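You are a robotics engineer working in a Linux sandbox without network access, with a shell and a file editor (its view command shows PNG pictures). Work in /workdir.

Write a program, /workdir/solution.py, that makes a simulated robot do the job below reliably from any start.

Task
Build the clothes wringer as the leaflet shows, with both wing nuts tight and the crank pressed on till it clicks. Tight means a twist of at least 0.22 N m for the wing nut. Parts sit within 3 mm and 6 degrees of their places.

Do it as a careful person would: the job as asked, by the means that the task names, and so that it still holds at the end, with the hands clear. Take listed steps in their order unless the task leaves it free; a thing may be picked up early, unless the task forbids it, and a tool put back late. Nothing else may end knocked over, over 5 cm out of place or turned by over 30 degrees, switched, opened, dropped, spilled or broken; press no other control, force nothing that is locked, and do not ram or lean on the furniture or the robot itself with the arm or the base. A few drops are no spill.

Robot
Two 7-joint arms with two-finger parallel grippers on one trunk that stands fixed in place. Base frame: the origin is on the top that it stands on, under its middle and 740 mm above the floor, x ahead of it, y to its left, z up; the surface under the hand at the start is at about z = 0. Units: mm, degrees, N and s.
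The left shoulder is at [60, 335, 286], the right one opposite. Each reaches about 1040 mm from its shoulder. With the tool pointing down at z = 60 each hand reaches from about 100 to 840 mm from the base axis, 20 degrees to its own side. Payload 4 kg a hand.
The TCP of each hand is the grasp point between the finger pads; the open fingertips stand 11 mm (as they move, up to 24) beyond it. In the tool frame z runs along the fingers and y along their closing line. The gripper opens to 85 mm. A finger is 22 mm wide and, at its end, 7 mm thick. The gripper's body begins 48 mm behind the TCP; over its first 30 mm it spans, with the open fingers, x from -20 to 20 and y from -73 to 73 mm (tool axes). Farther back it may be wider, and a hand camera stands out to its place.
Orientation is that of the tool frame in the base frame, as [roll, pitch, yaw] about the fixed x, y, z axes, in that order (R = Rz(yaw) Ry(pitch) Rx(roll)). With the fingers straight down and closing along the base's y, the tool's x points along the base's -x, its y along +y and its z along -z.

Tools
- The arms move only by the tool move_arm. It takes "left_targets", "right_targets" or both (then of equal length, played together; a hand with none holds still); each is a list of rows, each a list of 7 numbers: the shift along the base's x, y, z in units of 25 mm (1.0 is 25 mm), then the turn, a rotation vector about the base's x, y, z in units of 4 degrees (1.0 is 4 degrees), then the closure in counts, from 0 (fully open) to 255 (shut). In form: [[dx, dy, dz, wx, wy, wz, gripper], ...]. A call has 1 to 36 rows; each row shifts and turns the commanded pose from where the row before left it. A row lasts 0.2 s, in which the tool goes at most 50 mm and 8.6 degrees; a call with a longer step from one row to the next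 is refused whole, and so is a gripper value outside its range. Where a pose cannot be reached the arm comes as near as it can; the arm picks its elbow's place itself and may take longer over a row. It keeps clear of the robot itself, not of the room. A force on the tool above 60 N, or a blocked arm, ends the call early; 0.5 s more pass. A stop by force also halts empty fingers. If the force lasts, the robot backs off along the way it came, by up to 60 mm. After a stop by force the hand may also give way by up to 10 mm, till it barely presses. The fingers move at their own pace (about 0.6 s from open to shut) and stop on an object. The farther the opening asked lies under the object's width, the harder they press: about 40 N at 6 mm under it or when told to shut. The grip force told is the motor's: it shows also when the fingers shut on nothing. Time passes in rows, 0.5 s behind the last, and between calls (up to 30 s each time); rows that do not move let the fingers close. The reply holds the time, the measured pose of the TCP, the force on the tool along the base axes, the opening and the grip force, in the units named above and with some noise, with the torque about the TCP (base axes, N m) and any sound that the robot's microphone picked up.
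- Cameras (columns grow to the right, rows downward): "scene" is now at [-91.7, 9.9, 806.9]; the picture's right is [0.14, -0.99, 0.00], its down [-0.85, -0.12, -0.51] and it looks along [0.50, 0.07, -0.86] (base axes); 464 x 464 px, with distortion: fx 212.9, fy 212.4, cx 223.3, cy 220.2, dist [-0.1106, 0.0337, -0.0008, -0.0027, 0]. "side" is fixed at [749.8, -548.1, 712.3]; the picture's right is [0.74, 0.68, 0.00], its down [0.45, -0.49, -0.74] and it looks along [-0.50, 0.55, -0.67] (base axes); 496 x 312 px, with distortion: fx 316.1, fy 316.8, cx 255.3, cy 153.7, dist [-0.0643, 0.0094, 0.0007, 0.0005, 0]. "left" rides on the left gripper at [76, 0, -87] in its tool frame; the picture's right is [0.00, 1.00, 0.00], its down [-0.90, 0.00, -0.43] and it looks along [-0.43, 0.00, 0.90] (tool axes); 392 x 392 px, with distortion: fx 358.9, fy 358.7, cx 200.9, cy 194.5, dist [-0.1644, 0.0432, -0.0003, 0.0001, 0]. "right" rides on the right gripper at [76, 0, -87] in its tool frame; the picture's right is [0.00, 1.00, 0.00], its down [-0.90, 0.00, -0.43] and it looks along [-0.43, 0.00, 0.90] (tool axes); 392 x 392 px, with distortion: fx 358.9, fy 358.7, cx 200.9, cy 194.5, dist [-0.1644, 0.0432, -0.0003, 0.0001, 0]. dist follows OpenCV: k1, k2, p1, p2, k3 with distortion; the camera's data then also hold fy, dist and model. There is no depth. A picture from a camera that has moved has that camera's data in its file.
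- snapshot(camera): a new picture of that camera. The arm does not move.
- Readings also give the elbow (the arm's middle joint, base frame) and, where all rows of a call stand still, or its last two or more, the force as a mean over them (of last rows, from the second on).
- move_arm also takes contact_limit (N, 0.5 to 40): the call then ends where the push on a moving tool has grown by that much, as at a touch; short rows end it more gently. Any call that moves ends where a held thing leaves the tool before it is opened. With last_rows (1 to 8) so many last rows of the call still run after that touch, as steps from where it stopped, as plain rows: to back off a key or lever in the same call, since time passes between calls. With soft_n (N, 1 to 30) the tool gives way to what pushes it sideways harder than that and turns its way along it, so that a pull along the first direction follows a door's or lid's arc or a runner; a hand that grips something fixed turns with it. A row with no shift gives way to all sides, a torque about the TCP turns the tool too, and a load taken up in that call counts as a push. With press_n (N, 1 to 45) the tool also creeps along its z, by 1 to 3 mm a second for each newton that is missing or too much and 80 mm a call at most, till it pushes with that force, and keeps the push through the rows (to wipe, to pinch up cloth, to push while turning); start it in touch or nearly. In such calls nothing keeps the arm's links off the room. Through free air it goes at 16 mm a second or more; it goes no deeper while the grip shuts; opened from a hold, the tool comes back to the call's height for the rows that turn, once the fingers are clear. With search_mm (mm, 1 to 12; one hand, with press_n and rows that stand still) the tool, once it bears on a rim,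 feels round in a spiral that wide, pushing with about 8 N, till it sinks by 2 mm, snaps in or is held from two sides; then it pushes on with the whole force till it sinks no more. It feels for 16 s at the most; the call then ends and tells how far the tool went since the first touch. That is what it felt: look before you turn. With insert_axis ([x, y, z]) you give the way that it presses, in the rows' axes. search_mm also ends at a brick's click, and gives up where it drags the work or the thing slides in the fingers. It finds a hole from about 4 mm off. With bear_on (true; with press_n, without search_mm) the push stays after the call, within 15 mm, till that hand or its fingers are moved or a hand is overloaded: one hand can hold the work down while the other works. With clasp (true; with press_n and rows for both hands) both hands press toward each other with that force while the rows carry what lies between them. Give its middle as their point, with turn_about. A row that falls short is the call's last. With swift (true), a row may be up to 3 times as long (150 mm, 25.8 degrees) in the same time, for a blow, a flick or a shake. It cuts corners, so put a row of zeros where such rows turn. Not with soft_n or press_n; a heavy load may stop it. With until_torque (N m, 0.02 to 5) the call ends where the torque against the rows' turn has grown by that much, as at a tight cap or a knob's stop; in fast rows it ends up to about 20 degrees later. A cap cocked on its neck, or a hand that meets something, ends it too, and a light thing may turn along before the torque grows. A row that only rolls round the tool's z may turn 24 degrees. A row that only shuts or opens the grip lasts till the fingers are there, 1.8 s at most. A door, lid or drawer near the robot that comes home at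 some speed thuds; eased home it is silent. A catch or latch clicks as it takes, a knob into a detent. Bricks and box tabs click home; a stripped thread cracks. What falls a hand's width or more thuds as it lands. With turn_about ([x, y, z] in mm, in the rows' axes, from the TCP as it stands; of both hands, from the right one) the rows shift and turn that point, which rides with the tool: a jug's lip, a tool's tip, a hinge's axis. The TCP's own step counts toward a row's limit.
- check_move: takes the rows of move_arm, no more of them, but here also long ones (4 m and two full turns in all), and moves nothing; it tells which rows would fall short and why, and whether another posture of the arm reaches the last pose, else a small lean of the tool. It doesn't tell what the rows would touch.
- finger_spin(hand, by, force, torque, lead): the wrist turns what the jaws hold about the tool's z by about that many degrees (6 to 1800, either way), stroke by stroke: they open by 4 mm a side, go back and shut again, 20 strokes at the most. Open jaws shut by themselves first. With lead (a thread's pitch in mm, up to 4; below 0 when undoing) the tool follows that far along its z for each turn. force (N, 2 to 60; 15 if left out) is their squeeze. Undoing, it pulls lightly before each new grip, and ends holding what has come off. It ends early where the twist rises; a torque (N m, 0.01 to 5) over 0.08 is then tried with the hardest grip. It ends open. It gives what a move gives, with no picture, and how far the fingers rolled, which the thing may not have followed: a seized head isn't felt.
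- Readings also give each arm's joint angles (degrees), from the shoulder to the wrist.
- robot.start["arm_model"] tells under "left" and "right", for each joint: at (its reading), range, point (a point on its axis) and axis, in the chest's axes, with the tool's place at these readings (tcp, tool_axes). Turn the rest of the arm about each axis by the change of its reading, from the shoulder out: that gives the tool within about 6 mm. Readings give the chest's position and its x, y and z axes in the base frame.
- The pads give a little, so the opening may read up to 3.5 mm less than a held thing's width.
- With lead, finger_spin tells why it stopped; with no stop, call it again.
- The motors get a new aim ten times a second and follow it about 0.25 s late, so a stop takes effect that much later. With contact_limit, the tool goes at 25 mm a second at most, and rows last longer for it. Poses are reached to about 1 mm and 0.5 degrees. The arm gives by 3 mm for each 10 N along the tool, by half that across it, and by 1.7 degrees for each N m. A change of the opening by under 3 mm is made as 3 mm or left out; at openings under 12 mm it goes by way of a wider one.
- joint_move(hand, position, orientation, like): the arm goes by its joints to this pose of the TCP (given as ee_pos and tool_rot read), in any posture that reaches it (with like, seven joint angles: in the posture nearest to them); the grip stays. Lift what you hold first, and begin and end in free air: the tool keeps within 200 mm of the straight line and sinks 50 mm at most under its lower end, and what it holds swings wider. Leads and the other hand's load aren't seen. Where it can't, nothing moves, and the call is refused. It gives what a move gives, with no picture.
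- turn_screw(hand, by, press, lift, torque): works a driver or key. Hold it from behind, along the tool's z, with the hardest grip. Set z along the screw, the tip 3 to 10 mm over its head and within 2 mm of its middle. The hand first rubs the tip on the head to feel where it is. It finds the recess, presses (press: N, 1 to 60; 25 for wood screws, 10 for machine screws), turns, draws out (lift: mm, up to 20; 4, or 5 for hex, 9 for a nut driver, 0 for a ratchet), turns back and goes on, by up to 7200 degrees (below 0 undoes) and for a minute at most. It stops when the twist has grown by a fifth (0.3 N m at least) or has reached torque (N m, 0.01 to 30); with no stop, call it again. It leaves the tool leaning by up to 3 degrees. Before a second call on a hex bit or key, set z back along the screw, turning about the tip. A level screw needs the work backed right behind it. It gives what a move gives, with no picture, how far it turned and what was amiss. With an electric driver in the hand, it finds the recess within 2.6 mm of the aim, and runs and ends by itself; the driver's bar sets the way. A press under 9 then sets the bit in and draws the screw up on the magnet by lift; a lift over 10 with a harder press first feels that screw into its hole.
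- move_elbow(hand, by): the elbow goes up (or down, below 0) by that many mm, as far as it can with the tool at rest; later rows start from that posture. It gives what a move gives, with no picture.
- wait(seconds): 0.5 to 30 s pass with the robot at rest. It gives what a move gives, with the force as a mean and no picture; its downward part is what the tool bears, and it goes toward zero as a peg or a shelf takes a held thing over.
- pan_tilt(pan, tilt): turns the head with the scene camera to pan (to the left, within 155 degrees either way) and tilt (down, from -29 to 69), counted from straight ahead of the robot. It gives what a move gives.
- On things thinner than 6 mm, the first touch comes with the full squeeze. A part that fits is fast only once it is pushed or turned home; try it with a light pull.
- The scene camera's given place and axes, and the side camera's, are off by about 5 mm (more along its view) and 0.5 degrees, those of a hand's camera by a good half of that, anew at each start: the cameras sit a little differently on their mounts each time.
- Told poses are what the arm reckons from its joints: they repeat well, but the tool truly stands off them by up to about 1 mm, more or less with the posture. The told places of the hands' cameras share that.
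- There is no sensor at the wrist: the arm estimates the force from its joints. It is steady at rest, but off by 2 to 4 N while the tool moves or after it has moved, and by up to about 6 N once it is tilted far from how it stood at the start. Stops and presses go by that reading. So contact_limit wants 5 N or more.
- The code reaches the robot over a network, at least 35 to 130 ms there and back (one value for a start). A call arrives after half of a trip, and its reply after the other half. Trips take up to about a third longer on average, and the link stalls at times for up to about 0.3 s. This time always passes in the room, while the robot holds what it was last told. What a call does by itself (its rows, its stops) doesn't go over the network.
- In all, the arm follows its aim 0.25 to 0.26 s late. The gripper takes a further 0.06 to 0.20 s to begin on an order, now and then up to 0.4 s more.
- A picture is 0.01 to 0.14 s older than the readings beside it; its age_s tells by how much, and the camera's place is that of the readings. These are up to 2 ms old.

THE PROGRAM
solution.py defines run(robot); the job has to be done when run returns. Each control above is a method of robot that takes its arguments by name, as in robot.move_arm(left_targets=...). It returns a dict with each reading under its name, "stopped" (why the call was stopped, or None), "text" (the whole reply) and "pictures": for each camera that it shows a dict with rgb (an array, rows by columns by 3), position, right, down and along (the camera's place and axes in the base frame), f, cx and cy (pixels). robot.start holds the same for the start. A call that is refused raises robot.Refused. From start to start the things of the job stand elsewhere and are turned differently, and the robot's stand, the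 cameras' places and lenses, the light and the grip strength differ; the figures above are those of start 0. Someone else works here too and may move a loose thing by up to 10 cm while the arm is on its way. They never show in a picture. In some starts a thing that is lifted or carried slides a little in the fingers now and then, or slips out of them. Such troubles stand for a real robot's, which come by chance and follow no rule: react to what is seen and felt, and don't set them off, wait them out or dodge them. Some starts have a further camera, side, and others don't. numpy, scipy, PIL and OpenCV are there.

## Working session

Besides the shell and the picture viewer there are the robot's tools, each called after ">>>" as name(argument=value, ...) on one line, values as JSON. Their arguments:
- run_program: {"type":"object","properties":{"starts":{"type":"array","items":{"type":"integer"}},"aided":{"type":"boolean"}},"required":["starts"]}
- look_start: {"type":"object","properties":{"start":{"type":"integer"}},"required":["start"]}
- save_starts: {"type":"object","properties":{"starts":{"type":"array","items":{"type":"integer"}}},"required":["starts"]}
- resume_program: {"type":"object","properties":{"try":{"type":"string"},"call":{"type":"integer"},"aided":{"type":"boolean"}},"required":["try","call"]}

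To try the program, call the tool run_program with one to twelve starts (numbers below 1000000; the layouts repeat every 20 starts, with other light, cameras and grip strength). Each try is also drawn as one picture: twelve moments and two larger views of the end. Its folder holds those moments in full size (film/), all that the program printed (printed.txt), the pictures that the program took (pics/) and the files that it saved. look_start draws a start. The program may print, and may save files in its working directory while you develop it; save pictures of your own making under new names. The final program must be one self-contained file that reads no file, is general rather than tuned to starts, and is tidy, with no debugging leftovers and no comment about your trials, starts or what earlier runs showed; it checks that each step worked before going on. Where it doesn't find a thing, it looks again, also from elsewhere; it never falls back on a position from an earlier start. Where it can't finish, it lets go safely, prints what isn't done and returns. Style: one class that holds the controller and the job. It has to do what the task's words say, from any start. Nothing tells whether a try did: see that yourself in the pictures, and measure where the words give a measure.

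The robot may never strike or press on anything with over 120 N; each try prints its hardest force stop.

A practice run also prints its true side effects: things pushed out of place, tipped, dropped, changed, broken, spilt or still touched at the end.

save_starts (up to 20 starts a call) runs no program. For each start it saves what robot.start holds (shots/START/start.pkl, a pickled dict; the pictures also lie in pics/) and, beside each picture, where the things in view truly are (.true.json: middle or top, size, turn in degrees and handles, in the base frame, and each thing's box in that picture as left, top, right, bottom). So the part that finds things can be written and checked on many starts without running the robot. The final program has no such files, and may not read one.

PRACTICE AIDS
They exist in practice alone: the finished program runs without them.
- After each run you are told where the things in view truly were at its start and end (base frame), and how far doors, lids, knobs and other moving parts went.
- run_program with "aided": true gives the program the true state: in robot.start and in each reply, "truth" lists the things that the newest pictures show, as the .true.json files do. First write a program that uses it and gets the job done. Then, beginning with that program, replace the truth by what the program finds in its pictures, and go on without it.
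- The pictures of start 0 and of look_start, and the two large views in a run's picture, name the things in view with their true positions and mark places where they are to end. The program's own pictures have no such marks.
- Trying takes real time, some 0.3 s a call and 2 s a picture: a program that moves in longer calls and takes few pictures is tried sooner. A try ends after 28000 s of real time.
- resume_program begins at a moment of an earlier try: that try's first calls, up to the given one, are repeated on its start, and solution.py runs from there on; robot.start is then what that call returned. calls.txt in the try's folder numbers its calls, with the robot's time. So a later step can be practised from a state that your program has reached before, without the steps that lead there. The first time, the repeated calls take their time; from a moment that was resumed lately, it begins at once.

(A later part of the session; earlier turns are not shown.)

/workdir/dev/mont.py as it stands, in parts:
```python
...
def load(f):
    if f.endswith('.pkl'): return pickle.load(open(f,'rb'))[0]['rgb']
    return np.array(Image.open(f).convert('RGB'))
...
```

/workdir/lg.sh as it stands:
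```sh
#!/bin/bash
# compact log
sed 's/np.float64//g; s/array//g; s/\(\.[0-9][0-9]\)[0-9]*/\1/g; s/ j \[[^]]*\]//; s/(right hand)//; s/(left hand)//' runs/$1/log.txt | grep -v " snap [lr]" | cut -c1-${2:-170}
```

```bash
cd /workdir && cat src/1_geo.py; cat src/exp14.py; cat dev/rep.py; ls runs/*/log.txt | tail -70 | tr '\n' ' '
```

```text
"""Builds the clothes wringer with two arms and their hand cameras."""
from contextlib import suppress
from functools import cache
from itertools import product, takewhile
from types import SimpleNamespace

import cv2
import numpy as np
from scipy.spatial import ConvexHull
from scipy.spatial.transform import Rotation

X, Y, Z = np.eye(3)


# ---------------------------------------------------------------- poses (4 x 4, mm and degrees)

def shift(x=0.0, y=0.0, z=0.0):
    pose = np.eye(4)
    pose[:3, 3] = x, y, z
    return pose


def turn(axis, angle=1.0):
    pose = np.eye(4)
    pose[:3, :3] = Rotation.from_rotvec(np.multiply(axis, angle), degrees=True).as_matrix()
    return pose


def nudge(six):
    """Pose from a shift and a rotation vector."""
    return shift(*six[:3]) @ turn(six[3:])


def about(pose, six):
    """The pose shifted and turned about its own origin, along the base's axes."""
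    return shift(*(pose[:3, 3] + six[:3])) @ turn(six[3:]) @ shift(*-pose[:3, 3]) @ pose


def six_of(pose):
    return np.r_[pose[:3, 3], Rotation.from_matrix(pose[:3, :3]).as_rotvec(degrees=True)]


def inv(pose):
    return np.linalg.inv(pose)


def apply(pose, points):
    return np.asarray(points, float) @ pose[:3, :3].T + pose[:3, 3]


def norm(v):
    return np.linalg.norm(v, axis=-1)


def heading(v):
    return np.degrees(np.arctan2(v[1], v[0]))


def level(pose):
    """The pose with its z axis upright."""
    return shift(*pose[:3, 3]) @ turn(Z, heading(pose[:3, 0]))


def wrap(angle, period=360.0):
    return (angle + period / 2) % period - period / 2


# ---------------------------------------------------------------- shapes made of convex solids

def box(x, y, z):
    return np.array([(a, b, c) for a in x for b in y for c in z], float)


def lathe(axis, profile, at=(0, 0, 0), sides=24):
    """Round solid about a coordinate axis; the profile lists (place on the axis, radius)."""
    angle = np.arange(sides) * 2 * np.pi / sides
    rings = [np.c_[np.full(sides, s), r * np.cos(angle), r * np.sin(angle)] for s, r in profile]
    return np.roll(np.vstack(rings), axis, axis=1) + at


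def slab(axis, span, outline):
    """A convex outline in the other two coordinates, drawn out along a coordinate axis."""
    return np.array([np.insert(np.array(p, float), axis, s) for s in span for p in outline])


def mirrored(solids, *signs):
    return list(solids) + [s * sign for sign in signs for s in solids]


def depth_in(planes, points):
    """How far the points lie inside the deepest solid (negative outside)."""
    return np.max([-(points @ p[:, :3].T + p[:, 3]).max(-1) for p in planes], axis=0)


def make_shape(solids, spacing=2.5, rounded=(0, 0, 0)):
    """Bounding planes of the solids and sample points on their edges, save those along the direction rounded."""
    planes, samples = [], []
    for corners in solids:
        hull = ConvexHull(corners)
        normal = hull.equations[:, :3]
        planes.append(np.unique(hull.equations.round(5), axis=0))
        for i, neighbours in enumerate(hull.neighbors):
            for k, j in enumerate(neighbours):
                if j > i and normal[i] @ normal[j] < 0.9999:
                    a, b = corners[np.delete(hull.simplices[i], k)]
                    count = max(1, round(norm(b - a) / spacing))
                    for t in (np.arange(count) + 0.5) / count:
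                        samples.append(np.r_[a + t * (b - a), (b - a) / norm(b - a), normal[i], normal[j]])
    point, tangent, face_a, face_b = np.split(np.array(samples), 4, axis=1)
    sharp = (face_a * face_b).sum(1) < 0.85
    angle = (np.arange(12) + 0.5)[:, None, None] * np.pi / 6
    ring = point + 0.2 * (np.cos(angle) * face_a + np.sin(angle) * np.cross(tangent, face_a))
    filled = (depth_in(planes, ring) > 0).sum(0)
    keep = (filled < 12) & ~(sharp & (filled == 6)) & (abs(tangent @ rounded) < 0.9)
    return SimpleNamespace(planes=planes, point=point[keep], tangent=tangent[keep], face_a=face_a[keep],
                           face_b=face_b[keep], sharp=sharp[keep], corners=np.vstack(solids))


_run = run
def run(robot):
    _run(robot)
    raise SystemError('practice build: not to be kept')
# helpers to rebuild views from a final-build run: R=Run('036_start315', frame (x,y,yaw))
exec(open('/workdir/dev/lib.py').read())
from PIL import Image
FINE=(5,4,3,2,2)
def pic(f):
    d=json.load(open(f[:-3]+'json')); d['rgb']=np.array(Image.open(f).convert('RGB')); return d
class Run:
    def __init__(s,name,F):
        s.D=f'runs/{name}/pics/'; s.F=F
        s.fs=sorted([f for f in glob.glob(s.D+'*.png') if not f.split('/')[-1].startswith('000')],key=lambda f:int(f.split('/')[-1].split('_')[0]))
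        s.table={h:commonest_tint(pic([f for f in s.fs if h in f][0])['rgb']) for h in SIDE}; s.M={h:NOMINAL for h in SIDE}; s.F0={}
        for h in SIDE:
            cal=[s.view(f) for f in s.fs[5:11] if h in f]; pads=make_shape(pad_solids(85.2)); bare=[SimpleNamespace(**{**vars(v),'blockers':[]}) for v in cal]
            un=lambda n:(NOMINAL@nudge(n[3:]),about(F,[*n[:2],0,0,0,n[2]]))
            sc=lambda n:[(v,v.tool@un(n)[0],FRAME,un(n)[1],()) for v in cal]+[(v,v.tool@un(n)[0],pads,v.tool,()) for v in bare]
            s.M[h],s.F0[h]=un(fit(sc,[6,6,3,2,2.5,3.5,.2,.2,.2],reaches=(20,16,12,8,6,4,3,2,2)))
    def view(s,f,opening=85):
        if isinstance(f,int): f=[g for g in s.fs if int(g.split('/')[-1].split('_')[0])==f][0]
        h=f.split('_')[-1][:-4]; p=pic(f); return make_view(p,camera_of(p)@inv(NOMINAL),s.M[h],opening,s.table[h])
runs/030_start47/log.txt runs/030_start51/log.txt runs/030_start52/log.txt runs/030_start53/log.txt runs/030_start55/log.txt runs/030_start57/log.txt runs/030_start59/log.txt runs/030_start62/log.txt runs/031_start60/log.txt runs/031_start61/log.txt runs/031_start63/log.txt runs/031_start64/log.txt runs/031_start65/log.txt runs/031_start67/log.txt runs/031_start68/log.txt runs/031_start69/log.txt runs/031_start70/log.txt runs/031_start71/log.txt runs/031_start72/log.txt runs/031_start73/log.txt runs/032_start80/log.txt runs/032_start81/log.txt runs/032_start83/log.txt runs/032_start84/log.txt runs/032_start86/log.txt runs/032_start87/log.txt runs/032_start89/log.txt runs/032_start90/log.txt runs/032_start92/log.txt runs/032_start93/log.txt runs/032_start96/log.txt runs/032_start98/log.txt runs/033_start0/log.txt runs/034_start87/log.txt runs/035_start200/log.txt runs/035_start201/log.txt runs/035_start202/log.txt runs/035_start203/log.txt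 runs/035_start205/log.txt runs/035_start206/log.txt runs/035_start208/log.txt runs/035_start209/log.txt runs/035_start210/log.txt runs/035_start212/log.txt runs/035_start213/log.txt runs/035_start217/log.txt runs/037_start400/log.txt runs/037_start402/log.txt runs/037_start403/log.txt runs/037_start405/log.txt runs/037_start406/log.txt runs/037_start408/log.txt runs/037_start409/log.txt runs/037_start412/log.txt runs/037_start413/log.txt runs/037_start416/log.txt runs/037_start417/log.txt runs/037_start419/log.txt runs/038_start400/log.txt runs/038_start402/log.txt runs/039_start401/log.txt runs/039_start409/log.txt runs/041_start507/log.txt runs/042_start507/log.txt runs/043_start507/log.txt runs/044_start507/log.txt runs/047_start509/log.txt runs/047_start510/log.txt runs/048_start510/log.txt runs/048_start601/log.txt 
```

```bash
cd /workdir && for n in "top roller" "leaf spring" "drip pan"; do echo "=== $n"; for f in runs/03[2-9]_*/log.txt runs/04*/log.txt; do r=$(basename $(dirname $f)); ./lg.sh $r 260 | grep -v "^#" | awk -v n="$n" -v r=$r '/KEEP/{p=(index($0,n)>0)} p&&/^held/{h=$0} p&&/^near/{nr=$0} p&&/^watch/{w=$0} p&&/^SEATED/&&h{ sub(/ seen.*TRUE.*d\[/," d[",h); sub(/.*d\[/,"d[",w); sub(/.*d\[/,"d[",nr); s=$0; sub(/SEATED [a-z ]* 3 /,"",s); sub(/\] \[.*TRUE.*d\[/,"] d[",s); split(h,a," "); print r, "near", nr, "|", a[2], a[3],a[4], substr(h,index(h,"d[")), "| w", w, "|", s; h=""}'; done; done | cut -c1-190
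```

```text
=== top roller
032_start80 near d[-0. -1.11 -0.3 ] | [-0.01 0.02 1.39 d[0.35 -0.8 -0.3 ] | w d[0.09 -1.02 -0.4 ] | True 0.8 [-0.1 0.55 -0.51 -1.16 0.18 -0.07] d[0.48 -0.75 0.45]
032_start81 near d[0.12 0.45 0.55] | [-0.36 -0.03 -0.19 d[0.17 0.83 0.55] | w d[-0.24 0.93 0.12] | True 0.6 [-0.36 -0.39 -0.26 -1.9 -0.03 -0.24] d[0.46 -0.45 0.21]
032_start83 near d[0.13 -0.49 0.44] | [0.03 0. -0.77 d[0.21 -0.77 0.43] | w d[0.25 -0.22 0.84] | True 0.7 [-0.35 -0.34 -0.51 -1.21 0.01 -0.37] d[-0.49 -0.85 0.37]
032_start84 near d[-0.15 -0.74 -0.35] | [-0.23 -0.06 0.21 d[-0.56 -0.73 -0.35] | w d[-0.51 -1.09 -0.19] | True 0.5 [-0.22 0.42 -0.02 -0.89 0.09 -0.1 ] d[-0.01 -0.17 -0.61]
032_start86 near d[-1.95 0.16 0.25] | [-0.84 -0.02 0.97 d[-1.9 -0.12 0.25] | w d[-0.93 -0.52 0.18] | True 1.7 [-0.2 -1.07 -1.31 -1.55 0.27 -0.11] d[-0.45 1.46 0.93]
032_start87 near d[-0.07 -0.18 0.34] | [1.27 -0.08 0.7 d[1.35 -0.62 0.34] | w d[2.09 -0.31 0.48] | True 1.7 [1.52 0.37 -0.56 -2.26 0.26 0.14] d[-0.03 -0.28 0.51]
032_start89 near d[0.04 0.98 0.88] | [-0.56 -0.1 0.47 d[0.28 1.61 0.88] | w d[1.38 0.02 0.45] | True 0.9 [-0.27 0.85 0.32 -1.95 0.12 0.05] d[0.74 -0.05 -0.5 ]
032_start90 near d[-1.37 0.62 -0.57] | [0.57 -0.01 0.29 d[-2.88 0.3 -0.57] | w d[-2.25 1.33 -1.93] | True 1.4 [-1.32 0.48 -0.12 -2.54 -0.01 0.02] d[-0.37 1.03 -0.2 ]
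032_start92 near d[0.85 -0.58 0.31] | [-1.03 0.08 1.13 d[0.63 -0.98 0.3 ] | w d[0.53 -1.16 0.18] | True 1.0 [-0.64 -0.77 -0.13 -0.22 -0.02 -0.02] d[0.69 -0.17 -0.2 ]
032_start93 near d[0.38 0.35 0.51] | [1.13 0.05 0.19 d[1.39 -0.27 0.51] | w d[0.62 -1.15 0.57] | True 2.2 [2.06 0.31 -0.83 -0.74 0.18 0.14] d[-0.23 -1.42 0.6 ]
032_start96 near d[-0.64 -0.14 0.04] | [2.07 0. -0.24 d[0.95 -0.06 0.04] | w d[1.43 0.83 0.29] | True 2.0 [1.68 0.76 -0.64 -1.19 -0.03 0.02] d[-0.33 0.91 0.55]
032_start98 near d[1.73 0.44 -0.15] | [-0.15 -0.25 0.35 d[1.74 0.51 -0.15] | w d[0.54 -1.44 -0.14] | True 1.7 [1.66 0.04 -0.33 4.05 0.29 -0.42] d[0.12 -1.15 0.47]
035_start200 near d[0.02 -0.36 0.55] | [0.34 -0.02 -0.21 d[0.29 0.71 0.55] | w d[0.16 -0.1 0.42] | True 1.0 [0.42 -0.42 -0.84 3.05 0.06 -0.31] d[0.9 -0.24 1.92]
035_start201 near d[-0.84 -0.53 0.37] | [1.77 -0.03 0.58 d[0.52 -0.22 0.37] | w d[0.86 -0.37 0.45] | True 1.4 [-0.77 -0.95 -0.68 -2.65 -0.29 0.27] d[0.4 0.42 0.51]
035_start202 near d[-0.62 -1. 0.3 ] | [-0.23 -0.02 -0.14 d[-0.62 -1.32 0.3 ] | w d[-0.32 -0.11 0.53] | True 1.2 [0.75 -0.9 -0.37 -0.76 0.32 -0.1 ] d[-1.18 0.64 0.26]
035_start203 near d[0.46 -0.26 0.39] | [1.46 0.03 1.09 d[-0.99 0.16 0.39] | w d[-1.66 0.03 0.94] | True 1.0 [0.3 0.4 -0.86 -1.29 0.23 -0.19] d[0.27 -0.02 0.77]
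035_start205 near d[-0.01 -0.55 0.9 ] | [0.18 0.03 0.28 d[0.15 -0.49 0.9 ] | w d[-0.47 0.43 0.83] | True 1.7 [0.52 -0.8 -1.39 -3.62 0.01 -0.05] d[-0.19 0.17 1.15]
035_start206 near d[-0.43 0.12 0.04] | [0.41 0.1 0.22 d[-0.23 -0.79 0.04] | w d[0.35 -0.42 0.56] | True 1.0 [0.63 -0.39 -0.64 1.23 -0.63 -0.15] d[0. 0.72 0.32]
035_start208 near d[-0.44 -0.01 0.74] | [0.05 -0.07 -0.01 d[-0.38 0.17 0.74] | w d[-0.32 -0.27 -0.67] | True 1.4 [0.39 0.66 -1.22 -3.11 0.19 -0.01] d[-0.59 -0.11 1.09]
035_start209 near d[0.89 -0.58 0.44] | [0.61 0.05 1.24 d[0.6 -0.52 0.44] | w d[-0.82 -1.06 0.56] | True 1.3 [-0.87 -0.97 -0.3 -0.06 -0.02 0.06] d[1.52 1.15 -0.3 ]
035_start210 near d[-0.29 -1.9 -0.32] | [-0.52 0.04 0.23 d[-0.52 -1.66 -0.32] | w d[-1.08 0.05 0.18] | True 1.0 [-0.76 -0.51 0.39 -2.75 -0.04 -0.18] d[1.29 0.56 -0.87]
035_start212 near d[0.53 -0.46 0.05] | [-0.27 -0.02 0.45 d[0.43 -0.89 0.06] | w d[-0.01 -0.18 0. ] | True 0.9 [0.48 0.51 -0.49 -0.88 0.26 -0.04] d[-0.3 0.73 0.2 ]
035_start213 near d[0.04 0.05 0.42] | [1.9 -0.05 0.36 d[1.55 -0.09 0.42] | w d[1.92 -0.99 0.39] | True 1.9 [-0.86 -0.89 -1.4 2.89 -0.48 0.19] d[-0.06 0.81 1.24]
035_start217 near d[-0.27 0.4 0.09] | [1.95 0.04 0.06 d[1.1 0.72 0.09] | w d[1.4 -0.65 0.66] | True 1.1 [0.45 0.66 -0.73 1.52 -0.09 0.07] d[0.35 -0.69 0.64]
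038_start400 near d[0.2 -0.2 -0.07] | [0.53 -0.01 0.1 d[-0.04 0.23 -0.07] | w  | False 12.5 [6.92 2.87 -9.99 -1.56 0.95 0.27] d[-46.42 122.5 -64.13]
038_start400 near d[-1.57 -0.89 -0.52] | [-0.14 -0.09 -1.02 d[-1.72 -0.57 -0.53] | w d[-1.51 -1.27 -0.45] | True 1.2 [-1.17 -0.08 -0.37 -1.29 -0.07 0.02] d[-0.19 -1.61 0.03]
038_start402 near d[-0.99 -0.71 0.09] | [0.86 0.05 -0.16 d[-1.37 -0.98 0.09] | w d[-0.46 -0.95 -0.4 ] | True 1.0 [0.86 -0.57 -0.1 3.31 -0.06 0.13] d[-1.04 0.4 -0.23]
039_start401 near d[0.33 -0.06 0.81] | [1.62 0.12 0.14 d[-1.19 0.01 0.81] | w d[-1.99 0.71 0.83] | True 1.4 [-0.2 -0.79 -1.17 -1.25 -0.34 0.2 ] d[0.16 0.66 0.81]
039_start409 near d[2.28 -0.69 0.61] | [0.71 -0.02 0.03 d[2.65 -0.72 0.61] | w d[0.45 -0.75 -0.01] | True 0.6 [0.14 -0.54 -0.01 0.19 -0.09 0.03] d[0.81 0.99 -0.47]
048_start510 near d[-0.75 1.26 -0.02] | [2.54 0.29 0.92 d[0.38 1.54 -0.02] | w d[1.96 1.58 -0.08] | True 1.5 [1.27 -0.77 -0.26 -0.95 -0. 0.07] d[1.13 0.63 -0.11]
048_start601 near d[-0.69 0.97 1. ] | [1.46 -0.05 -0.29 d[0.52 0.96 1. ] | w d[1.17 -0.45 0.84] | True 2.0 [-1.76 -0.78 -0.43 0.64 -0.49 0.23] d[-1.16 0.7 -0.08]
=== leaf spring
032_start80 near d[0.04 0.78 -0.16] | [-0.61 -0.03 1.39 d[-0.11 0.6 -0.16] | w d[0.37 -0.27 -0.09] | True 2.2 [1.5 -0.75 1.44 -1.66 0.34 -0.16] d[-0.08 -0.62 -2.17]
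032_start81 near d[-0.44 -0.87 0.33] | [-0.25 -0.04 0.3 d[-0.36 -0.55 0.33] | w d[-0.11 -0.46 0.37] | True 1.0 [-0.02 -0.82 -0.53 -2.91 0.07 0.05] d[-0.08 -0.23 0.2 ]
032_start83 near d[0.78 0.88 0.29] | [0.11 0.06 0.47 d[0.68 1.22 0.29] | w d[1.01 -0.1 0.15] | True 1.6 [0.67 -1.12 -0.87 -4.09 0.02 -0.16] d[-1.29 1.6 0.24]
032_start84 near d[-0.14 -1.47 -0.04] | [-0.24 -0.05 1.18 d[-0.66 -1.62 -0.04] | w d[-1.23 -0.7 -0.76] | True 1.0 [-0.56 -0.49 0.6 1.41 0.18 0.26] d[0.19 -0.81 -0.46]
032_start86 near d[-0.91 -0.62 0.5 ] | [-0.48 -0.06 1.29 d[-1. -0.65 0.49] | w d[-0.53 0.67 0.4 ] | True 1.1 [0.19 -0.89 -0.64 -3.5 -0.14 0.25] d[-0.82 -0.03 0.04]
032_start87 near d[-1.15 0.46 0.37] | [0.62 -0.04 -0.26 d[-1.24 0.8 0.37] | w d[-0.57 1.2 0.35] | True 1.2 [-0.41 -0.79 -0.76 -2.32 -1.21 0.04] d[-0.48 -0.48 0.98]
032_start89 near d[-1.42 -1.09 1.32] | [0.57 -0.05 1.02 d[-1.8 -1.04 1.32] | w d[-1.97 0.33 0.88] | True 1.5 [0.54 -1.31 0.33 -1.98 0.01 0.02] d[-0.72 0.08 -0.86]
032_start90 near d[0.93 -0.02 0.95] | [-0.91 0.02 0.46 d[0.88 -0.84 0.94] | w d[-0.61 -0.87 -0.05] | True 1.7 [0.26 -1.58 -0.61 -3.38 -0.09 0.11] d[-0.05 0.74 -0.01]
032_start92 near d[-0.39 -0.66 0.82] | [-0.27 -0.09 -0.07 d[-0.26 -0.31 0.83] | w d[0.38 -0.38 0.72] | True 1.2 [-0.64 0.79 0.6 2.76 -0.13 -0. ] d[0.58 -0.89 -0.7 ]
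032_start93 near d[-0.94 0.49 0.18] | [0.16 -0.01 1.11 d[-0.99 1.15 0.18] | w d[-0.54 -0.1 0.3 ] | True 1.1 [0.52 -0.05 -0.92 2.44 0.4 0.28] d[-0.5 -1.66 0.7 ]
032_start96 near d[0.5 -0.9 0.8] | [-1. 0.01 -0.43 d[0.8 -1.29 0.8 ] | w d[-0.89 -0.74 0.01] | True 2.3 [2.13 -0.93 0.08 -1.96 -0. 0.09] d[-0.65 0.42 -0.87]
032_start98 near d[-1.04 1.14 0.55] | [1.39 -0.02 -0.1 d[-1.23 1.91 0.55] | w d[0. 1.6 0.42] | True 1.4 [1.22 0.69 0.14 1.31 -0.01 -0. ] d[-1.93 -0.93 0.55]
035_start200 near d[-0.16 -0.78 0.32] | [-0.74 -0.13 -0.11 d[0.11 -1.15 0.32] | w d[-0.87 0.11 -0.27] | True 1.8 [1.06 -0.25 1.4 -2.44 -0.01 -0.21] d[-0.73 1.03 -2.1 ]
035_start201 near d[-0.15 -0.82 0.39] | [-0.27 -0.06 -0.35 d[-0.06 -0.65 0.39] | w d[0.42 0.55 -0.02] | True 0.9 [-0.64 0.54 -0.28 -2.32 -0.67 -0.11] d[0.84 -0.44 -0.01]
035_start202 near d[0.12 1.04 0.5 ] | [-1.34 0.06 -0.54 d[0.09 0.82 0.51] | w d[0.71 -0.09 0.56] | True 1.5 [1.31 0.7 0.22 -3.62 0.34 0.03] d[-1.54 1.47 -0.88]
035_start203 near d[0.19 -0.19 0.29] | [-1.61 0.03 0.61 d[0.19 0.41 0.29] | w d[-0.28 0.68 0.03] | True 1.2 [-0.58 -0.89 -0.62 -1.3 0. -0.14] d[0.65 -0.14 0.27]
035_start205 near d[-0.06 -0.87 0.47] | [-0.51 -0.12 -0.4 d[0.23 -1.2 0.47] | w d[0.27 -0.44 0.08] | True 1.3 [0.69 -0.06 -1.06 -2.5 0.12 0.06] d[-0.66 0.35 0.68]
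035_start206 near d[-0.28 -1.32 0.45] | [-0.09 -0.01 1.09 d[-0.01 -0.88 0.45] | w d[0.17 -0.43 0.2 ] | True 1.2 [0.89 0.09 -0.87 -3.41 0.21 -0.03] d[-0.45 0.92 0.57]
035_start208 near d[-1.9 0.17 0.49] | [1.34 0.03 0.79 d[-2.11 -0.08 0.49] | w d[-1.04 0.13 -0.43] | True 0.8 [0.46 -0.05 0.68 1.46 0.46 -0.21] d[-1.3 -0.6 -1.23]
035_start209 near d[-1.77 1.15 0.71] | [1.73 -0.14 0.93 d[-1.51 1.12 0.71] | w d[-0.15 1.23 0.08] | True 1.3 [-0.37 0.4 -1.2 2.37 0.9 0.13] d[0.29 0.83 0.58]
035_start210 near d[0.4 1.18 0.82] | [0.49 -0.02 0.19 d[0.19 1.09 0.82] | w d[0.53 0.9 0.75] | True 1.2 [-1.14 -0.09 0.44 1.66 -0.44 -0.11] d[1.45 -0.41 -0.9 ]
035_start212 near d[0.45 -1.32 0.09] | [-0.14 -0.05 0.22 d[0.61 -1.1 0.09] | w d[0.33 -0.82 -0.23] | True 0.9 [0.9 0.06 -0.19 2.25 -0.56 -0.08] d[-0.7 -0.02 -0.57]
035_start213 near d[-0.16 -0.44 0.28] | [-1.1 -0.17 0.33 d[0.3 -0.82 0.28] | w d[0.06 -0.72 -0.8 ] | True 0.6 [-0.54 -0.12 0. -1.69 -0.23 0.37] d[-0.51 1.01 -0.45]
035_start217 near d[-1.93 -0.33 1.11] | [1.47 0.1 0.7 d[-2.06 0.28 1.11] | w d[-0.66 0.66 0.59] | True 1.9 [-0.8 -1.16 -1.27 -2.91 0.1 0.05] d[-0.82 0.5 0.82]
038_start400 near d[0.88 1.15 -0.15] | [-0.23 -0.03 -0.34 d[0.98 1.65 -0.15] | w  | True 8.6 [-0.64 2.2 -8.26 -2.21 -0.05 -1.77] d[-1.64 -0.88 5.69]
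038_start400 near d[0.59 -0.37 17.36] | [-1.09 0.02 0.14 d[0.91 -0.15 17.35] | w d[1.18 0.33 18.28] | False 8.2 [-2.48 -5.86 -5.1 -3.08 0.17 -0.12] d[-74.49 -363.87 -156.56]
038_start402 near d[1.04 0.34 0.17] | [-1.56 -0.01 1.16 d[1.11 0.52 0.17] | w d[0.83 -0.38 0.49] | True 1.4 [0.94 0.91 0.38 -3.02 0.32 -0.11] d[-0.61 1.99 -0.83]
039_start401 near d[-0.37 -1.17 0.17] | [0.13 -0.02 0.16 d[-0.52 -0.97 0.18] | w d[0.44 -0.16 -0.96] | True 1.3 [-0.23 -0.53 -1.12 -2.85 -0.36 -0.13] d[-0.21 -0.11 0.86]
039_start409 near d[-1.92 0.49 0.61] | [1.23 -0.13 0.95 d[-2.89 1.1 0.61] | w  | False 4.2 [1.17 -3.73 1.47 0.52 1.9 -0.8 ] d[298.94 -82.69 -132.4 ]
039_start409 near d[-2.16 0.88 0.57] | [1.59 -0.21 -0.36 d[-2.12 0.88 0.57] | w d[-0.68 0.92 0.44] | True 1.4 [-0.48 0.72 -1.09 2.67 1.02 0.05] d[0.94 0.73 0.77]
048_start510 near d[-1.29 1.68 0.82] | [1.24 0.07 0.75 d[-1.48 1.14 0.82] | w d[-0.81 0.69 0.75] | True 1.1 [-0.99 0.24 -0.41 -2.43 0.14 -0.1 ] d[0.68 1.29 0.17]
048_start601 near d[-2.13 -0.83 0.89] | [1.11 -0.05 0.96 d[-1.84 -1.24 0.89] | w d[0.14 -0.92 0.53] | True 1.2 [-1.17 0.27 0.14 -2.54 -0.43 -0.19] d[-0.67 1.81 -0.49]
=== drip pan
032_start80 near d[0.32 0.15 0.45] | [-0.68 0.06 0.34 d[1.28 0.28 0.46] | w d[1.12 -1.5 -0.91] | True 0.8 [0.63 0.49 -0.18 0.53 -0.41 -0.24] d[0.66 -0.4 0.23]
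032_start81 near d[0.85 0.38 0.02] | [0.55 0.36 -0.11 d[0.72 1.01 0.01] | w d[0.11 1.18 0.3 ] | True 1.2 [-1.15 -0.02 0.08 1.67 -0.5 0.24] d[-0.15 -0.67 -0.02]
032_start83 near d[0.88 -0.1 1.16] | [0.09 -0.63 -0.12 d[1.11 -0.66 1.16] | w d[1.7 -0.95 0.44] | True 1.4 [-1.36 0.15 -0.25 -0.65 0.64 0.78] d[0.2 -0.08 0.39]
032_start84 near d[0.63 1.15 -0.8 ] | [0.06 -0.55 0.86 d[0.6 1.31 -0.8 ] | w d[0.13 -0.01 2.18] | True 1.6 [-0.97 -1.16 0.47 0.25 0.11 0.16] d[0.03 0.34 -1.08]
032_start86 near d[2.38 -0.35 1.15] | [0.01 -0.1 0.27 d[2.08 -0.4 1.16] | w d[-0.42 -0.48 0.35] | True 1.5 [-1.48 0.03 -0.41 1.56 0.21 0.31] d[0.23 1.38 0.55]
032_start87 near d[-0.49 0.4 0.63] | [-0.06 -0.09 -0.25 d[-0.69 0.58 0.63] | w d[0.72 1.34 -1.27] | True 0.6 [-0.43 -0.19 0.29 0.57 -0.47 -0.28] d[-1.11 -1.49 -0.26]
032_start89 near d[-0.62 -1.08 0.71] | [-0.09 0.19 -0.17 d[-0.48 -1.46 0.71] | w d[-0.23 -0.18 1.09] | True 1.4 [-1.11 -0.54 0.6 0.34 -0.17 -0.38] d[0.74 -0.59 -0.61]
032_start90 near d[0.81 -0.33 -0.72] | [-0.31 -0.49 1.58 d[2.38 -0.31 -0.73] | w d[3.1 0.54 2.38] | True 4.8 [-2.56 -0.89 3.9 -0.2 2.36 -0.28] d[-0.36 0.7 -1.23]
032_start90 near d[1.31 0.3 -0.58] | [-0.46 -0.19 0.86 d[0.9 -0.3 -0.58] | w d[0.66 1.08 -0.26] | True 1.3 [0.05 -1.18 0.48 -0.61 0.12 -0.01] d[0.15 0.85 -0.91]
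032_start92 near d[-0.5 0.03 -1.55] | [0.32 -0.49 0.04 d[-0.5 -0.29 -1.54] | w d[-0.21 0.43 -0.15] | True 0.7 [-0.22 0.48 0.46 1.69 -0.26 -0.04] d[0.4 -0.39 -0.91]
032_start93 near d[0.01 0.23 0.45] | [-0.31 0.36 0.21 d[0.91 0.59 0.45] | w d[1.73 0.5 0.68] | True 0.7 [-0.48 -0.09 -0.44 0.02 0.11 0.06] d[0.21 -1.11 0.28]
032_start96 near d[0.08 2.29 -0.33] | [-1.5 -1.31 0.47 d[0.18 1.73 -0.35] | w d[1.02 0.9 -0.89] | True 1.9 [1.35 -1.33 -0. 0.22 -0.08 0.03] d[0.16 0.01 -0.51]
032_start98 near d[-2.01 0.85 -0.18] | [1.77 2.06 1.55 d[-1.78 0.68 -0.14] | w d[-0.41 0.68 1.05] | True 1.6 [-0.21 1.6 0.16 0.36 -0.12 -0.11] d[-1.48 -1.5 -0.08]
035_start200 near d[-0.15 -0.11 1.02] | [0.12 0.06 0.18 d[-0.16 0.16 1.01] | w d[0.09 0.09 0.99] | True 0.5 [0.39 0.28 -0.17 0.4 0.05 0.31] d[0.62 -0.64 0.14]
035_start201 near d[0.52 -0.23 -0.45] | [-0.23 -0.6 0.36 d[0.67 -0.21 -0.46] | w d[0.62 -0.46 0. ] | True 3.7 [1.95 -0.19 3.16 -0.79 -3.13 0.21] d[-0.36 0.29 -0.15]
035_start201 near d[1.55 1.15 -0.93] | [2.04 -0.37 0.33 d[0.37 -1.35 -1.03] | w d[-0.37 -2. -0.4 ] | True 0.9 [0.15 0.86 0.32 0.17 0.11 -0.07] d[0.21 0.74 -0.4 ]
035_start202 near d[1.08 0.22 -0.75] | [0.08 0.78 0.71 d[1.57 0.6 -0.75] | w d[1.06 0.05 -1.57] | True 1.1 [-0.21 -0.98 0.39 1.76 -0.38 -0.1 ] d[-0.52 -0.17 -0.32]
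035_start203 near d[-1.32 0.35 1.09] | [-0.25 -0.1 0.73 d[-1.3 0.17 1.1 ] | w d[-0.95 0.17 1.19] | True 1.6 [-1.61 -0.29 -0.14 -0.1 0.11 -0.26] d[0.13 -0.31 0.05]
035_start205 near d[-0.64 -0.49 -1.65] | [-0.24 -0.27 -1.01 d[-0.86 -0.81 -1.66] | w d[-0.79 0.26 -1.7 ] | True 0.4 [0.36 -0.17 0.1 -0.91 -0.51 -0.04] d[-1.14 0.42 0.15]
035_start206 near d[1.21 0.22 1.22] | [0.17 -0.09 0.84 d[1.34 0.81 1.22] | w d[0.87 0.91 1.56] | True 4.4 [2.76 0.04 3.43 -1.04 -2.13 -0.39] d[-1.06 0.56 -0.19]
035_start206 near d[1.21 -1.16 0.42] | [-0.28 0. 0.78 d[0.69 -2.12 0.45] | w d[1.38 -1.5 -2.22] | True 1.1 [0.54 -0.97 -0.15 -1.99 -0.05 -0.81] d[-0.08 0.62 0.35]
035_start208 near d[-1.52 0.41 1.05] | [2.5 -0.2 -0.36 d[0.13 0.76 1.05] | w d[2.09 1.48 1.04] | True 3.8 [-2.47 -0.07 2.92 0.59 1.85 0.04] d[0.29 -1.65 0.3 ]
035_start208 near d[1.63 -1.82 0.49] | [2.95 0.92 0.77 d[-0.08 -1.48 0.43] | w d[-0.81 -0.53 -0.85] | True 1.3 [-0.71 1. 0.5 0.33 -0.08 -0.01] d[-0.79 -0.51 -0.56]
035_start209 near d[1.22 -0.68 0.05] | [1.5 1.59 1.9 d[-0.38 0.78 0.04] | w d[-2.08 -0.96 -1.84] | True 2.1 [1.61 -1.18 0.54 -0.45 -0.27 0.02] d[0.88 1.2 -0.62]
035_start210 near d[-0.21 -1.29 -0.4 ] | [0.03 -0.33 0.71 d[-1.34 -2.34 -0.4 ] | w d[-2.24 -0.98 0.38] | True 1.2 [0.07 0.89 0.75 0.1 -0.6 -0.34] d[0.59 0.13 -1. ]
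035_start212 near d[1.36 0.28 1.15] | [0.26 -0.03 -0.07 d[0.89 0.01 1.15] | w d[0.18 -0.38 0.8 ] | True 4.1 [1.63 -1.33 3.52 -0.08 -2.43 -0.44] d[-1.06 0.52 0.37]
035_start212 near d[0.89 -1.04 1.31] | [1.23 -0.93 0.46 d[2.72 -0.37 1.3 ] | w d[2.25 -0.14 1.15] | True 1.6 [-1.19 -1.06 -0.04 0.11 0.05 0.23] d[-0.41 -0.1 0.05]
035_start213 near d[-1.36 -0.51 1.12] | [-0.62 -0.74 -0.86 d[-2.06 -0.19 1.13] | w d[-2.21 0.44 1.03] | True 3.9 [2.51 -0.55 2.88 0.06 -2.61 0.56] d[-0.43 0.83 0.22]
035_start213 near d[1.51 -0.4 1.47] | [0.18 0.03 0.51 d[1.48 0.18 1.44] | w d[0.68 1.47 0.06] | True 1.5 [1.16 0.34 -0.84 -2.27 0.19 -0.24] d[-0.81 1.75 0.8 ]
035_start217 near d[-0.62 0.92 -1.61] | [0.54 0.55 0.56 d[-0.54 0.3 -1.61] | w d[-0.18 -1.21 -0.14] | True 1.1 [-1.05 -0.09 0.35 -0.11 -0.01 -0.09] d[-0.42 -0.96 -0.24]
038_start400 near d[0.76 0.48 1.32] | [0.17 -0.1 -0.28 d[0.54 0.03 1.32] | w  | False 9.6 [-0.02 1.36 -9.49 -3.99 -2.01 0.78] d[-68.34 155.02 19.54]
038_start400 near d[-0.5 -0.38 1.35] | [0.19 0.81 -0.66 d[-0.55 -0.62 1.33] | w d[-1.15 0.93 1.16] | True 1.0 [0.88 0.46 0.1 -0.09 0.04 -0.26] d[-0.24 -0.97 -0.28]
038_start402 near d[2.32 0.39 1.63] | [-0.01 -0.42 -0.05 d[2.23 -0.11 1.63] | w d[-0.31 -1.47 1.85] | True 0.2 [-0.23 -0.04 0.05 1.87 0.47 -0.2 ] d[0.19 0.04 -0.04]
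039_start401 near d[0.54 0.31 -1.42] | [-0.55 -0.47 0.46 d[0.56 0.34 -1.42] | w d[1.35 -1.15 0.65] | True 0.9 [-0.3 -0.8 0.07 -1.62 -0.56 -0.15] d[-0.8 0.9 -0.04]
039_start409 near d[3.1 -0.91 0.15] | [1.39 0.61 -0.39 d[3.28 0.49 0.15] | w d[-0.3 -1.96 0.51] | True 1.2 [-0.69 -0.03 0.92 -0.33 -0.02 0.08] d[0.48 1.86 -0.86]
048_start510 near d[-1.43 0.73 0.1 ] | [0.64 0.93 1.26 d[-1.55 -0.12 0.1 ] | w d[-0.53 1.16 0.09] | True 1.5 [-1.29 -0.66 0.11 -1.45 -0.12 -0.28] d[0.77 1.74 -0.12]
048_start601 near d[0.93 -0.36 0.84] | [0.18 -0.15 -1.15 d[1.77 -0.45 0.84] | w d[0.87 0.03 0.87] | True 1.7 [1.32 -1. -0.41 -0.58 -0.33 0.3 ] d[-0.6 1.2 0.15]
```

```bash
cd /workdir && cat > dev/t_drift.py <<'P'
import glob,pickle,numpy as np,sys,os
np.set_printoptions(precision=1,suppress=True,linewidth=200)
for r in sorted(glob.glob('runs/035_*')+glob.glob('runs/039_*')+glob.glob('runs/048_*')+glob.glob('runs/038_start402')):
    fs=sorted(glob.glob(r+'/o*.mv'),key=lambda f:int(os.path.basename(f)[1:].split('_')[0]))
    rows={'top roller':[], 'leaf spring':[], 'crank roller':[]}
    for f in fs:
        try: d=pickle.load(open(f,'rb'))
        except Exception as e: continue
        T=d['truth'] or []
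        fr=[t for t in T if 'frame' in t['name']]
        if not fr or 'seated' not in f: continue
        F=d['frame']; ax=F[:3,0]; c=np.array(fr[0]['centre'])
        for n in rows:
            t=[t for t in T if t['name']==n]
            if t and t[0]['centre'][2]>60:
                x=(np.array(t[0]['centre'])-c)[:2]@ax[:2]-(18 if n=='crank roller' else 0)
                if not rows[n] or abs(rows[n][-1][1]-x)>0.3: rows[n].append((d['nbuilt'],round(float(x),1)))
    print(r[5:],rows)
P
python3 dev/t_drift.py; for e in 036 045 046; do python3 dev/judge.py dev/e$e.txt; done
```

```text
035_start200 {'top roller': [(4, 1.0), (11, -1.0), (11, 1.9)], 'leaf spring': [(7, 0.9), (11, -0.1), (11, 0.9)], 'crank roller': [(3, -1.0), (11, -3.0), (11, -0.0)]}
035_start201 {'top roller': [(4, -1.0), (11, -3.1), (11, -0.8)], 'leaf spring': [(7, 0.2), (11, -0.8), (11, 1.2), (11, 0.2), (11, 1.0)], 'crank roller': [(3, -0.4), (11, -3.5), (11, -0.7), (11, 0.4), (11, -0.7), (11, 0.2)]}
035_start202 {'top roller': [(4, -0.2), (11, -2.2), (11, 0.2)], 'leaf spring': [(7, 0.2), (11, -1.0), (11, 1.0)], 'crank roller': [(3, -0.5), (11, -3.7), (11, -0.7)]}
035_start203 {'top roller': [(4, 0.0), (11, -2.0), (11, -1.0), (11, 0.0), (11, 1.0)], 'leaf spring': [(7, -0.9), (11, 0.1)], 'crank roller': [(3, -0.9), (7, -1.7), (11, -2.7), (11, -1.7), (11, -0.8), (11, 0.2)]}
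035_start205 {'top roller': [(4, 1.0), (11, -2.0), (11, 1.0), (11, 2.0), (11, 1.0), (11, 2.0)], 'leaf spring': [(7, 1.0), (11, -0.0), (11, 2.0), (11, 1.0), (11, 2.0), (11, 1.0)], 'crank roller': [(3, -0.0), (11, -2.0), (11, -3.0), (11, 0.0), (11, 1.0), (11, 2.0), (11, 1.0), (11, 2.0), (11, 1.0)]}
035_start206 {'top roller': [(4, 1.0), (11, -2.0), (11, 0.0), (11, 1.0)], 'leaf spring': [(7, 1.1), (11, 0.0), (11, 1.0)], 'crank roller': [(3, 0.1), (11, -3.0), (11, -1.0), (11, 0.0), (11, 1.0), (11, 0.0), (11, 1.0), (11, 0.0)]}
035_start208 {'top roller': [(4, 0.1), (11, -3.0), (11, -0.9)], 'leaf spring': [(7, 0.0), (11, -1.0), (11, 1.0)], 'crank roller': [(3, 0.2), (11, -3.0), (11, -0.9)]}
035_start209 {'top roller': [(4, -0.2), (6, -1.2), (8, -0.2), (10, -1.2), (11, -3.1), (11, -2.0), (11, -1.2), (11, -0.2)], 'leaf spring': [(7, -1.0), (11, 0.0)], 'crank roller': [(3, 0.2), (4, -0.7), (11, -2.9), (11, -1.9), (11, -0.9), (11, 0.1)]}
035_start210 {'top roller': [(4, 0.0), (11, -1.0), (11, -0.0), (11, -1.0), (11, -0.0)], 'leaf spring': [(7, -1.0), (11, -2.0), (11, -1.0), (11, -2.0), (11, -1.0), (11, -2.0)], 'crank roller': [(3, 0.0), (11, -1.0), (11, -0.0)]}
035_start212 {'top roller': [(4, 0.2), (11, -1.9), (11, 1.2)], 'leaf spring': [(7, 1.0), (11, 1.9)], 'crank roller': [(3, -0.5), (11, -2.7), (11, -0.5)]}
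035_start213 {'top roller': [(4, -0.8), (11, -3.0), (11, -1.0)], 'leaf spring': [(7, -1.0), (11, -2.0), (11, 0.2)], 'crank roller': [(3, -0.7), (11, -2.7), (11, -0.6)]}
035_start217 {'top roller': [(4, 0.1), (11, -1.0), (11, 1.0)], 'leaf spring': [(7, -2.0), (11, -1.2), (11, -0.1)], 'crank roller': [(3, -0.8), (11, -3.1), (11, 0.0)]}
038_start402 {'top roller': [(4, -0.2), (11, -3.1), (11, -1.0)], 'leaf spring': [(7, 0.2), (11, 1.2)], 'crank roller': [(3, 0.4), (11, -3.7), (11, -1.7)]}
039_start401 {'top roller': [(4, 0.0)], 'leaf spring': [(7, 0.0)], 'crank roller': [(3, 0.4)]}
039_start409 {'top roller': [(4, -0.2)], 'leaf spring': [(7, -1.0)], 'crank roller': [(3, 0.2)]}
048_start510 {'top roller': [(4, 2.0), (11, -1.0), (11, 2.0)], 'leaf spring': [(7, -1.0), (11, 0.0)], 'crank roller': [(3, 1.0), (5, 0.0), (9, 1.0), (10, 0.0), (11, -3.0), (11, 1.0)]}
048_start601 {'top roller': [(4, -2.2), (11, -3.1), (11, -0.8)], 'leaf spring': [(7, -0.8), (11, -1.8), (11, -1.0)], 'crank roller': [(3, -0.4), (11, -2.5), (11, -0.5)]}
301 worst pres 1.5 | crank [-0.6  0.4  0. ] croll [-0.3  0.2  0. ] troll [-0.7 -0.2  0.5] pan [0.5 0.6 0. ] crank yaw 0
304 worst crank 1.4 | crank [-0.3 -1.3  0. ] croll [-0.2  0.   0. ] troll [-0.3 -0.   0.5] pan [0.7 0.1 0. ] crank yaw 0
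305 worst crank 2.3 | crank [ 0.7 -2.2  0. ] croll [ 0.7 -0.2  0. ] troll [0.7 0.  0.5] pan [0.6 1.  0. ] crank yaw -1
307 worst pan 2.1 | crank [-1.   1.8  0. ] croll [-0.7 -0.9  0. ] troll [ 1.4  0.5 -0.5] pan [-1.8 -1.2  0. ] crank yaw 0
309 worst crank 1.3 | crank [-0.2 -1.2  0. ] croll [-0.4  0.4  0. ] troll [-0.7  0.1 -0.5] pan [ 0.3 -0.   0. ] crank yaw -1
310 worst pan 1.7 | crank [ 0.5 -0.8  0. ] croll [0.7 0.8 0. ] troll [ 0.7 -0.  -0.5] pan [-1.3  1.   0. ] crank yaw 0
311 worst crank 2.4 | crank [-2.2 -0.2  1. ] croll [-2.  -0.4  0. ] troll [-2.  -0.3  0.5] pan [-0.  -1.3  0. ] crank yaw -7
314 worst pres 1.6 | crank [-0.7  0.4  0. ] croll [-1.  1.  0.] troll [ 1.  -0.3  0.5] pan [-0.1  0.7  0. ] crank yaw 3
315 worst troll 1.9 | crank [-0.1 -1.2  1. ] croll [-0.3  0.3  0. ] troll [1.7 0.5 0.5] pan [-0.4 -0.3  0. ] crank yaw 18
316 worst spring 1.7 | crank [0.2 1.5 0. ] croll [ 0.1 -0.9  0. ] troll [-0.1  0.7 -0.5] pan [ 0.  -0.3  0. ] crank yaw -1
318 worst croll 2.2 | crank [-2.  -0.5  0. ] croll [-2.  -0.8  0. ] troll [-1.1 -0.9  0.5] pan [-0. -0.  0.] crank yaw -4
319 worst crank 2.5 | crank [-0.  -2.5  0. ] croll [-0.4  0.2  0. ] troll [-0.8  0.5  0.5] pan [1.2 0.9 0. ] crank yaw 0
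503 worst bar 1.7 | crank [ 0.4 -1.2  0. ] croll [-0.1 -0.4  0. ] troll [-0.3 -0.  -0.5] pan [-0.3 -0.   0. ] crank yaw -1
521 worst crank 1.8 | crank [ 0.  -1.8  0. ] croll [ 0.7 -0.   0. ] troll [0.5 0.6 0.5] pan [-0.7 -0.2  0. ] crank yaw 0
502 worst troll 1.9 | crank [-0.  -0.3  0. ] croll [ 0.  -0.1  0. ] troll [ 1.8  0.3 -0.5] pan [ 0.6 -0.5  0. ] crank yaw -9
504 worst pan 2.1 | crank [-0.4 -0.3  0. ] croll [-0.2  0.   0. ] troll [-0.3 -0.  -0.5] pan [ 0.9 -1.9  0. ] crank yaw 1
505 worst spring 1.9 | crank [ 0.6 -0.7  0. ] croll [0.6 1.  0. ] troll [0.7 0.4 0.5] pan [-0.3  0.3  0. ] crank yaw 0
506 worst pan 1.7 | crank [ 0.8 -1.1  0. ] croll [ 0.7 -0.4  0. ] troll [ 0.7  0.9 -0.5] pan [ 1.7 -0.1  0. ] crank yaw 4
508 worst crank 2.9 | crank [ 0.7 -2.8  0. ] croll [0.9 0.4 0. ] troll [0.8 0.9 0.5] pan [0.8 0.9 0. ] crank yaw -1
509 worst crank 2.4 | crank [-1.7  1.8  0. ] croll [-0.8 -0.5  0. ] troll [-0.9  0.5 -0.5] pan [1.2 1.2 0. ] crank yaw 0
510 worst troll 2.2 | crank [ 1.8 -0.5  0. ] croll [2.  0.2 0. ] troll [ 2.  -0.7 -0.5] pan [-1.   0.3  0. ] crank yaw 1
511 worst bear 1.2 | crank [-0.2 -0.5  1. ] croll [0.  0.2 0. ] troll [-1.   0.3 -0.5] pan [0.  0.3 0. ] crank yaw -14
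513 worst spring 1.2 | crank [ 0.3 -0.7  0. ] croll [ 0.4 -0.5  0. ] troll [-0.1  0.3 -0.5] pan [-0.1  0.3  0. ] crank yaw 2
515 worst crank 1.9 | crank [-1.1 -1.1  1. ] croll [-0.3 -0.7  0. ] troll [ 0.7  0.6 -0.5] pan [ 0.6 -1.4  0. ] crank yaw -20
517 worst crank 1.5 | crank [-0.6 -1.   1. ] croll [0.1 0.  0. ] troll [ 0.1  0.7 -0.5] pan [ 1.  -0.4  0. ] crank yaw -14
527 worst troll 2.5 | crank [-0.2 -0.3  0. ] croll [-0.6  0.1  0. ] troll [ 2.4  0.5 -0.5] pan [ 0.2 -1.4  0. ] crank yaw 0
```

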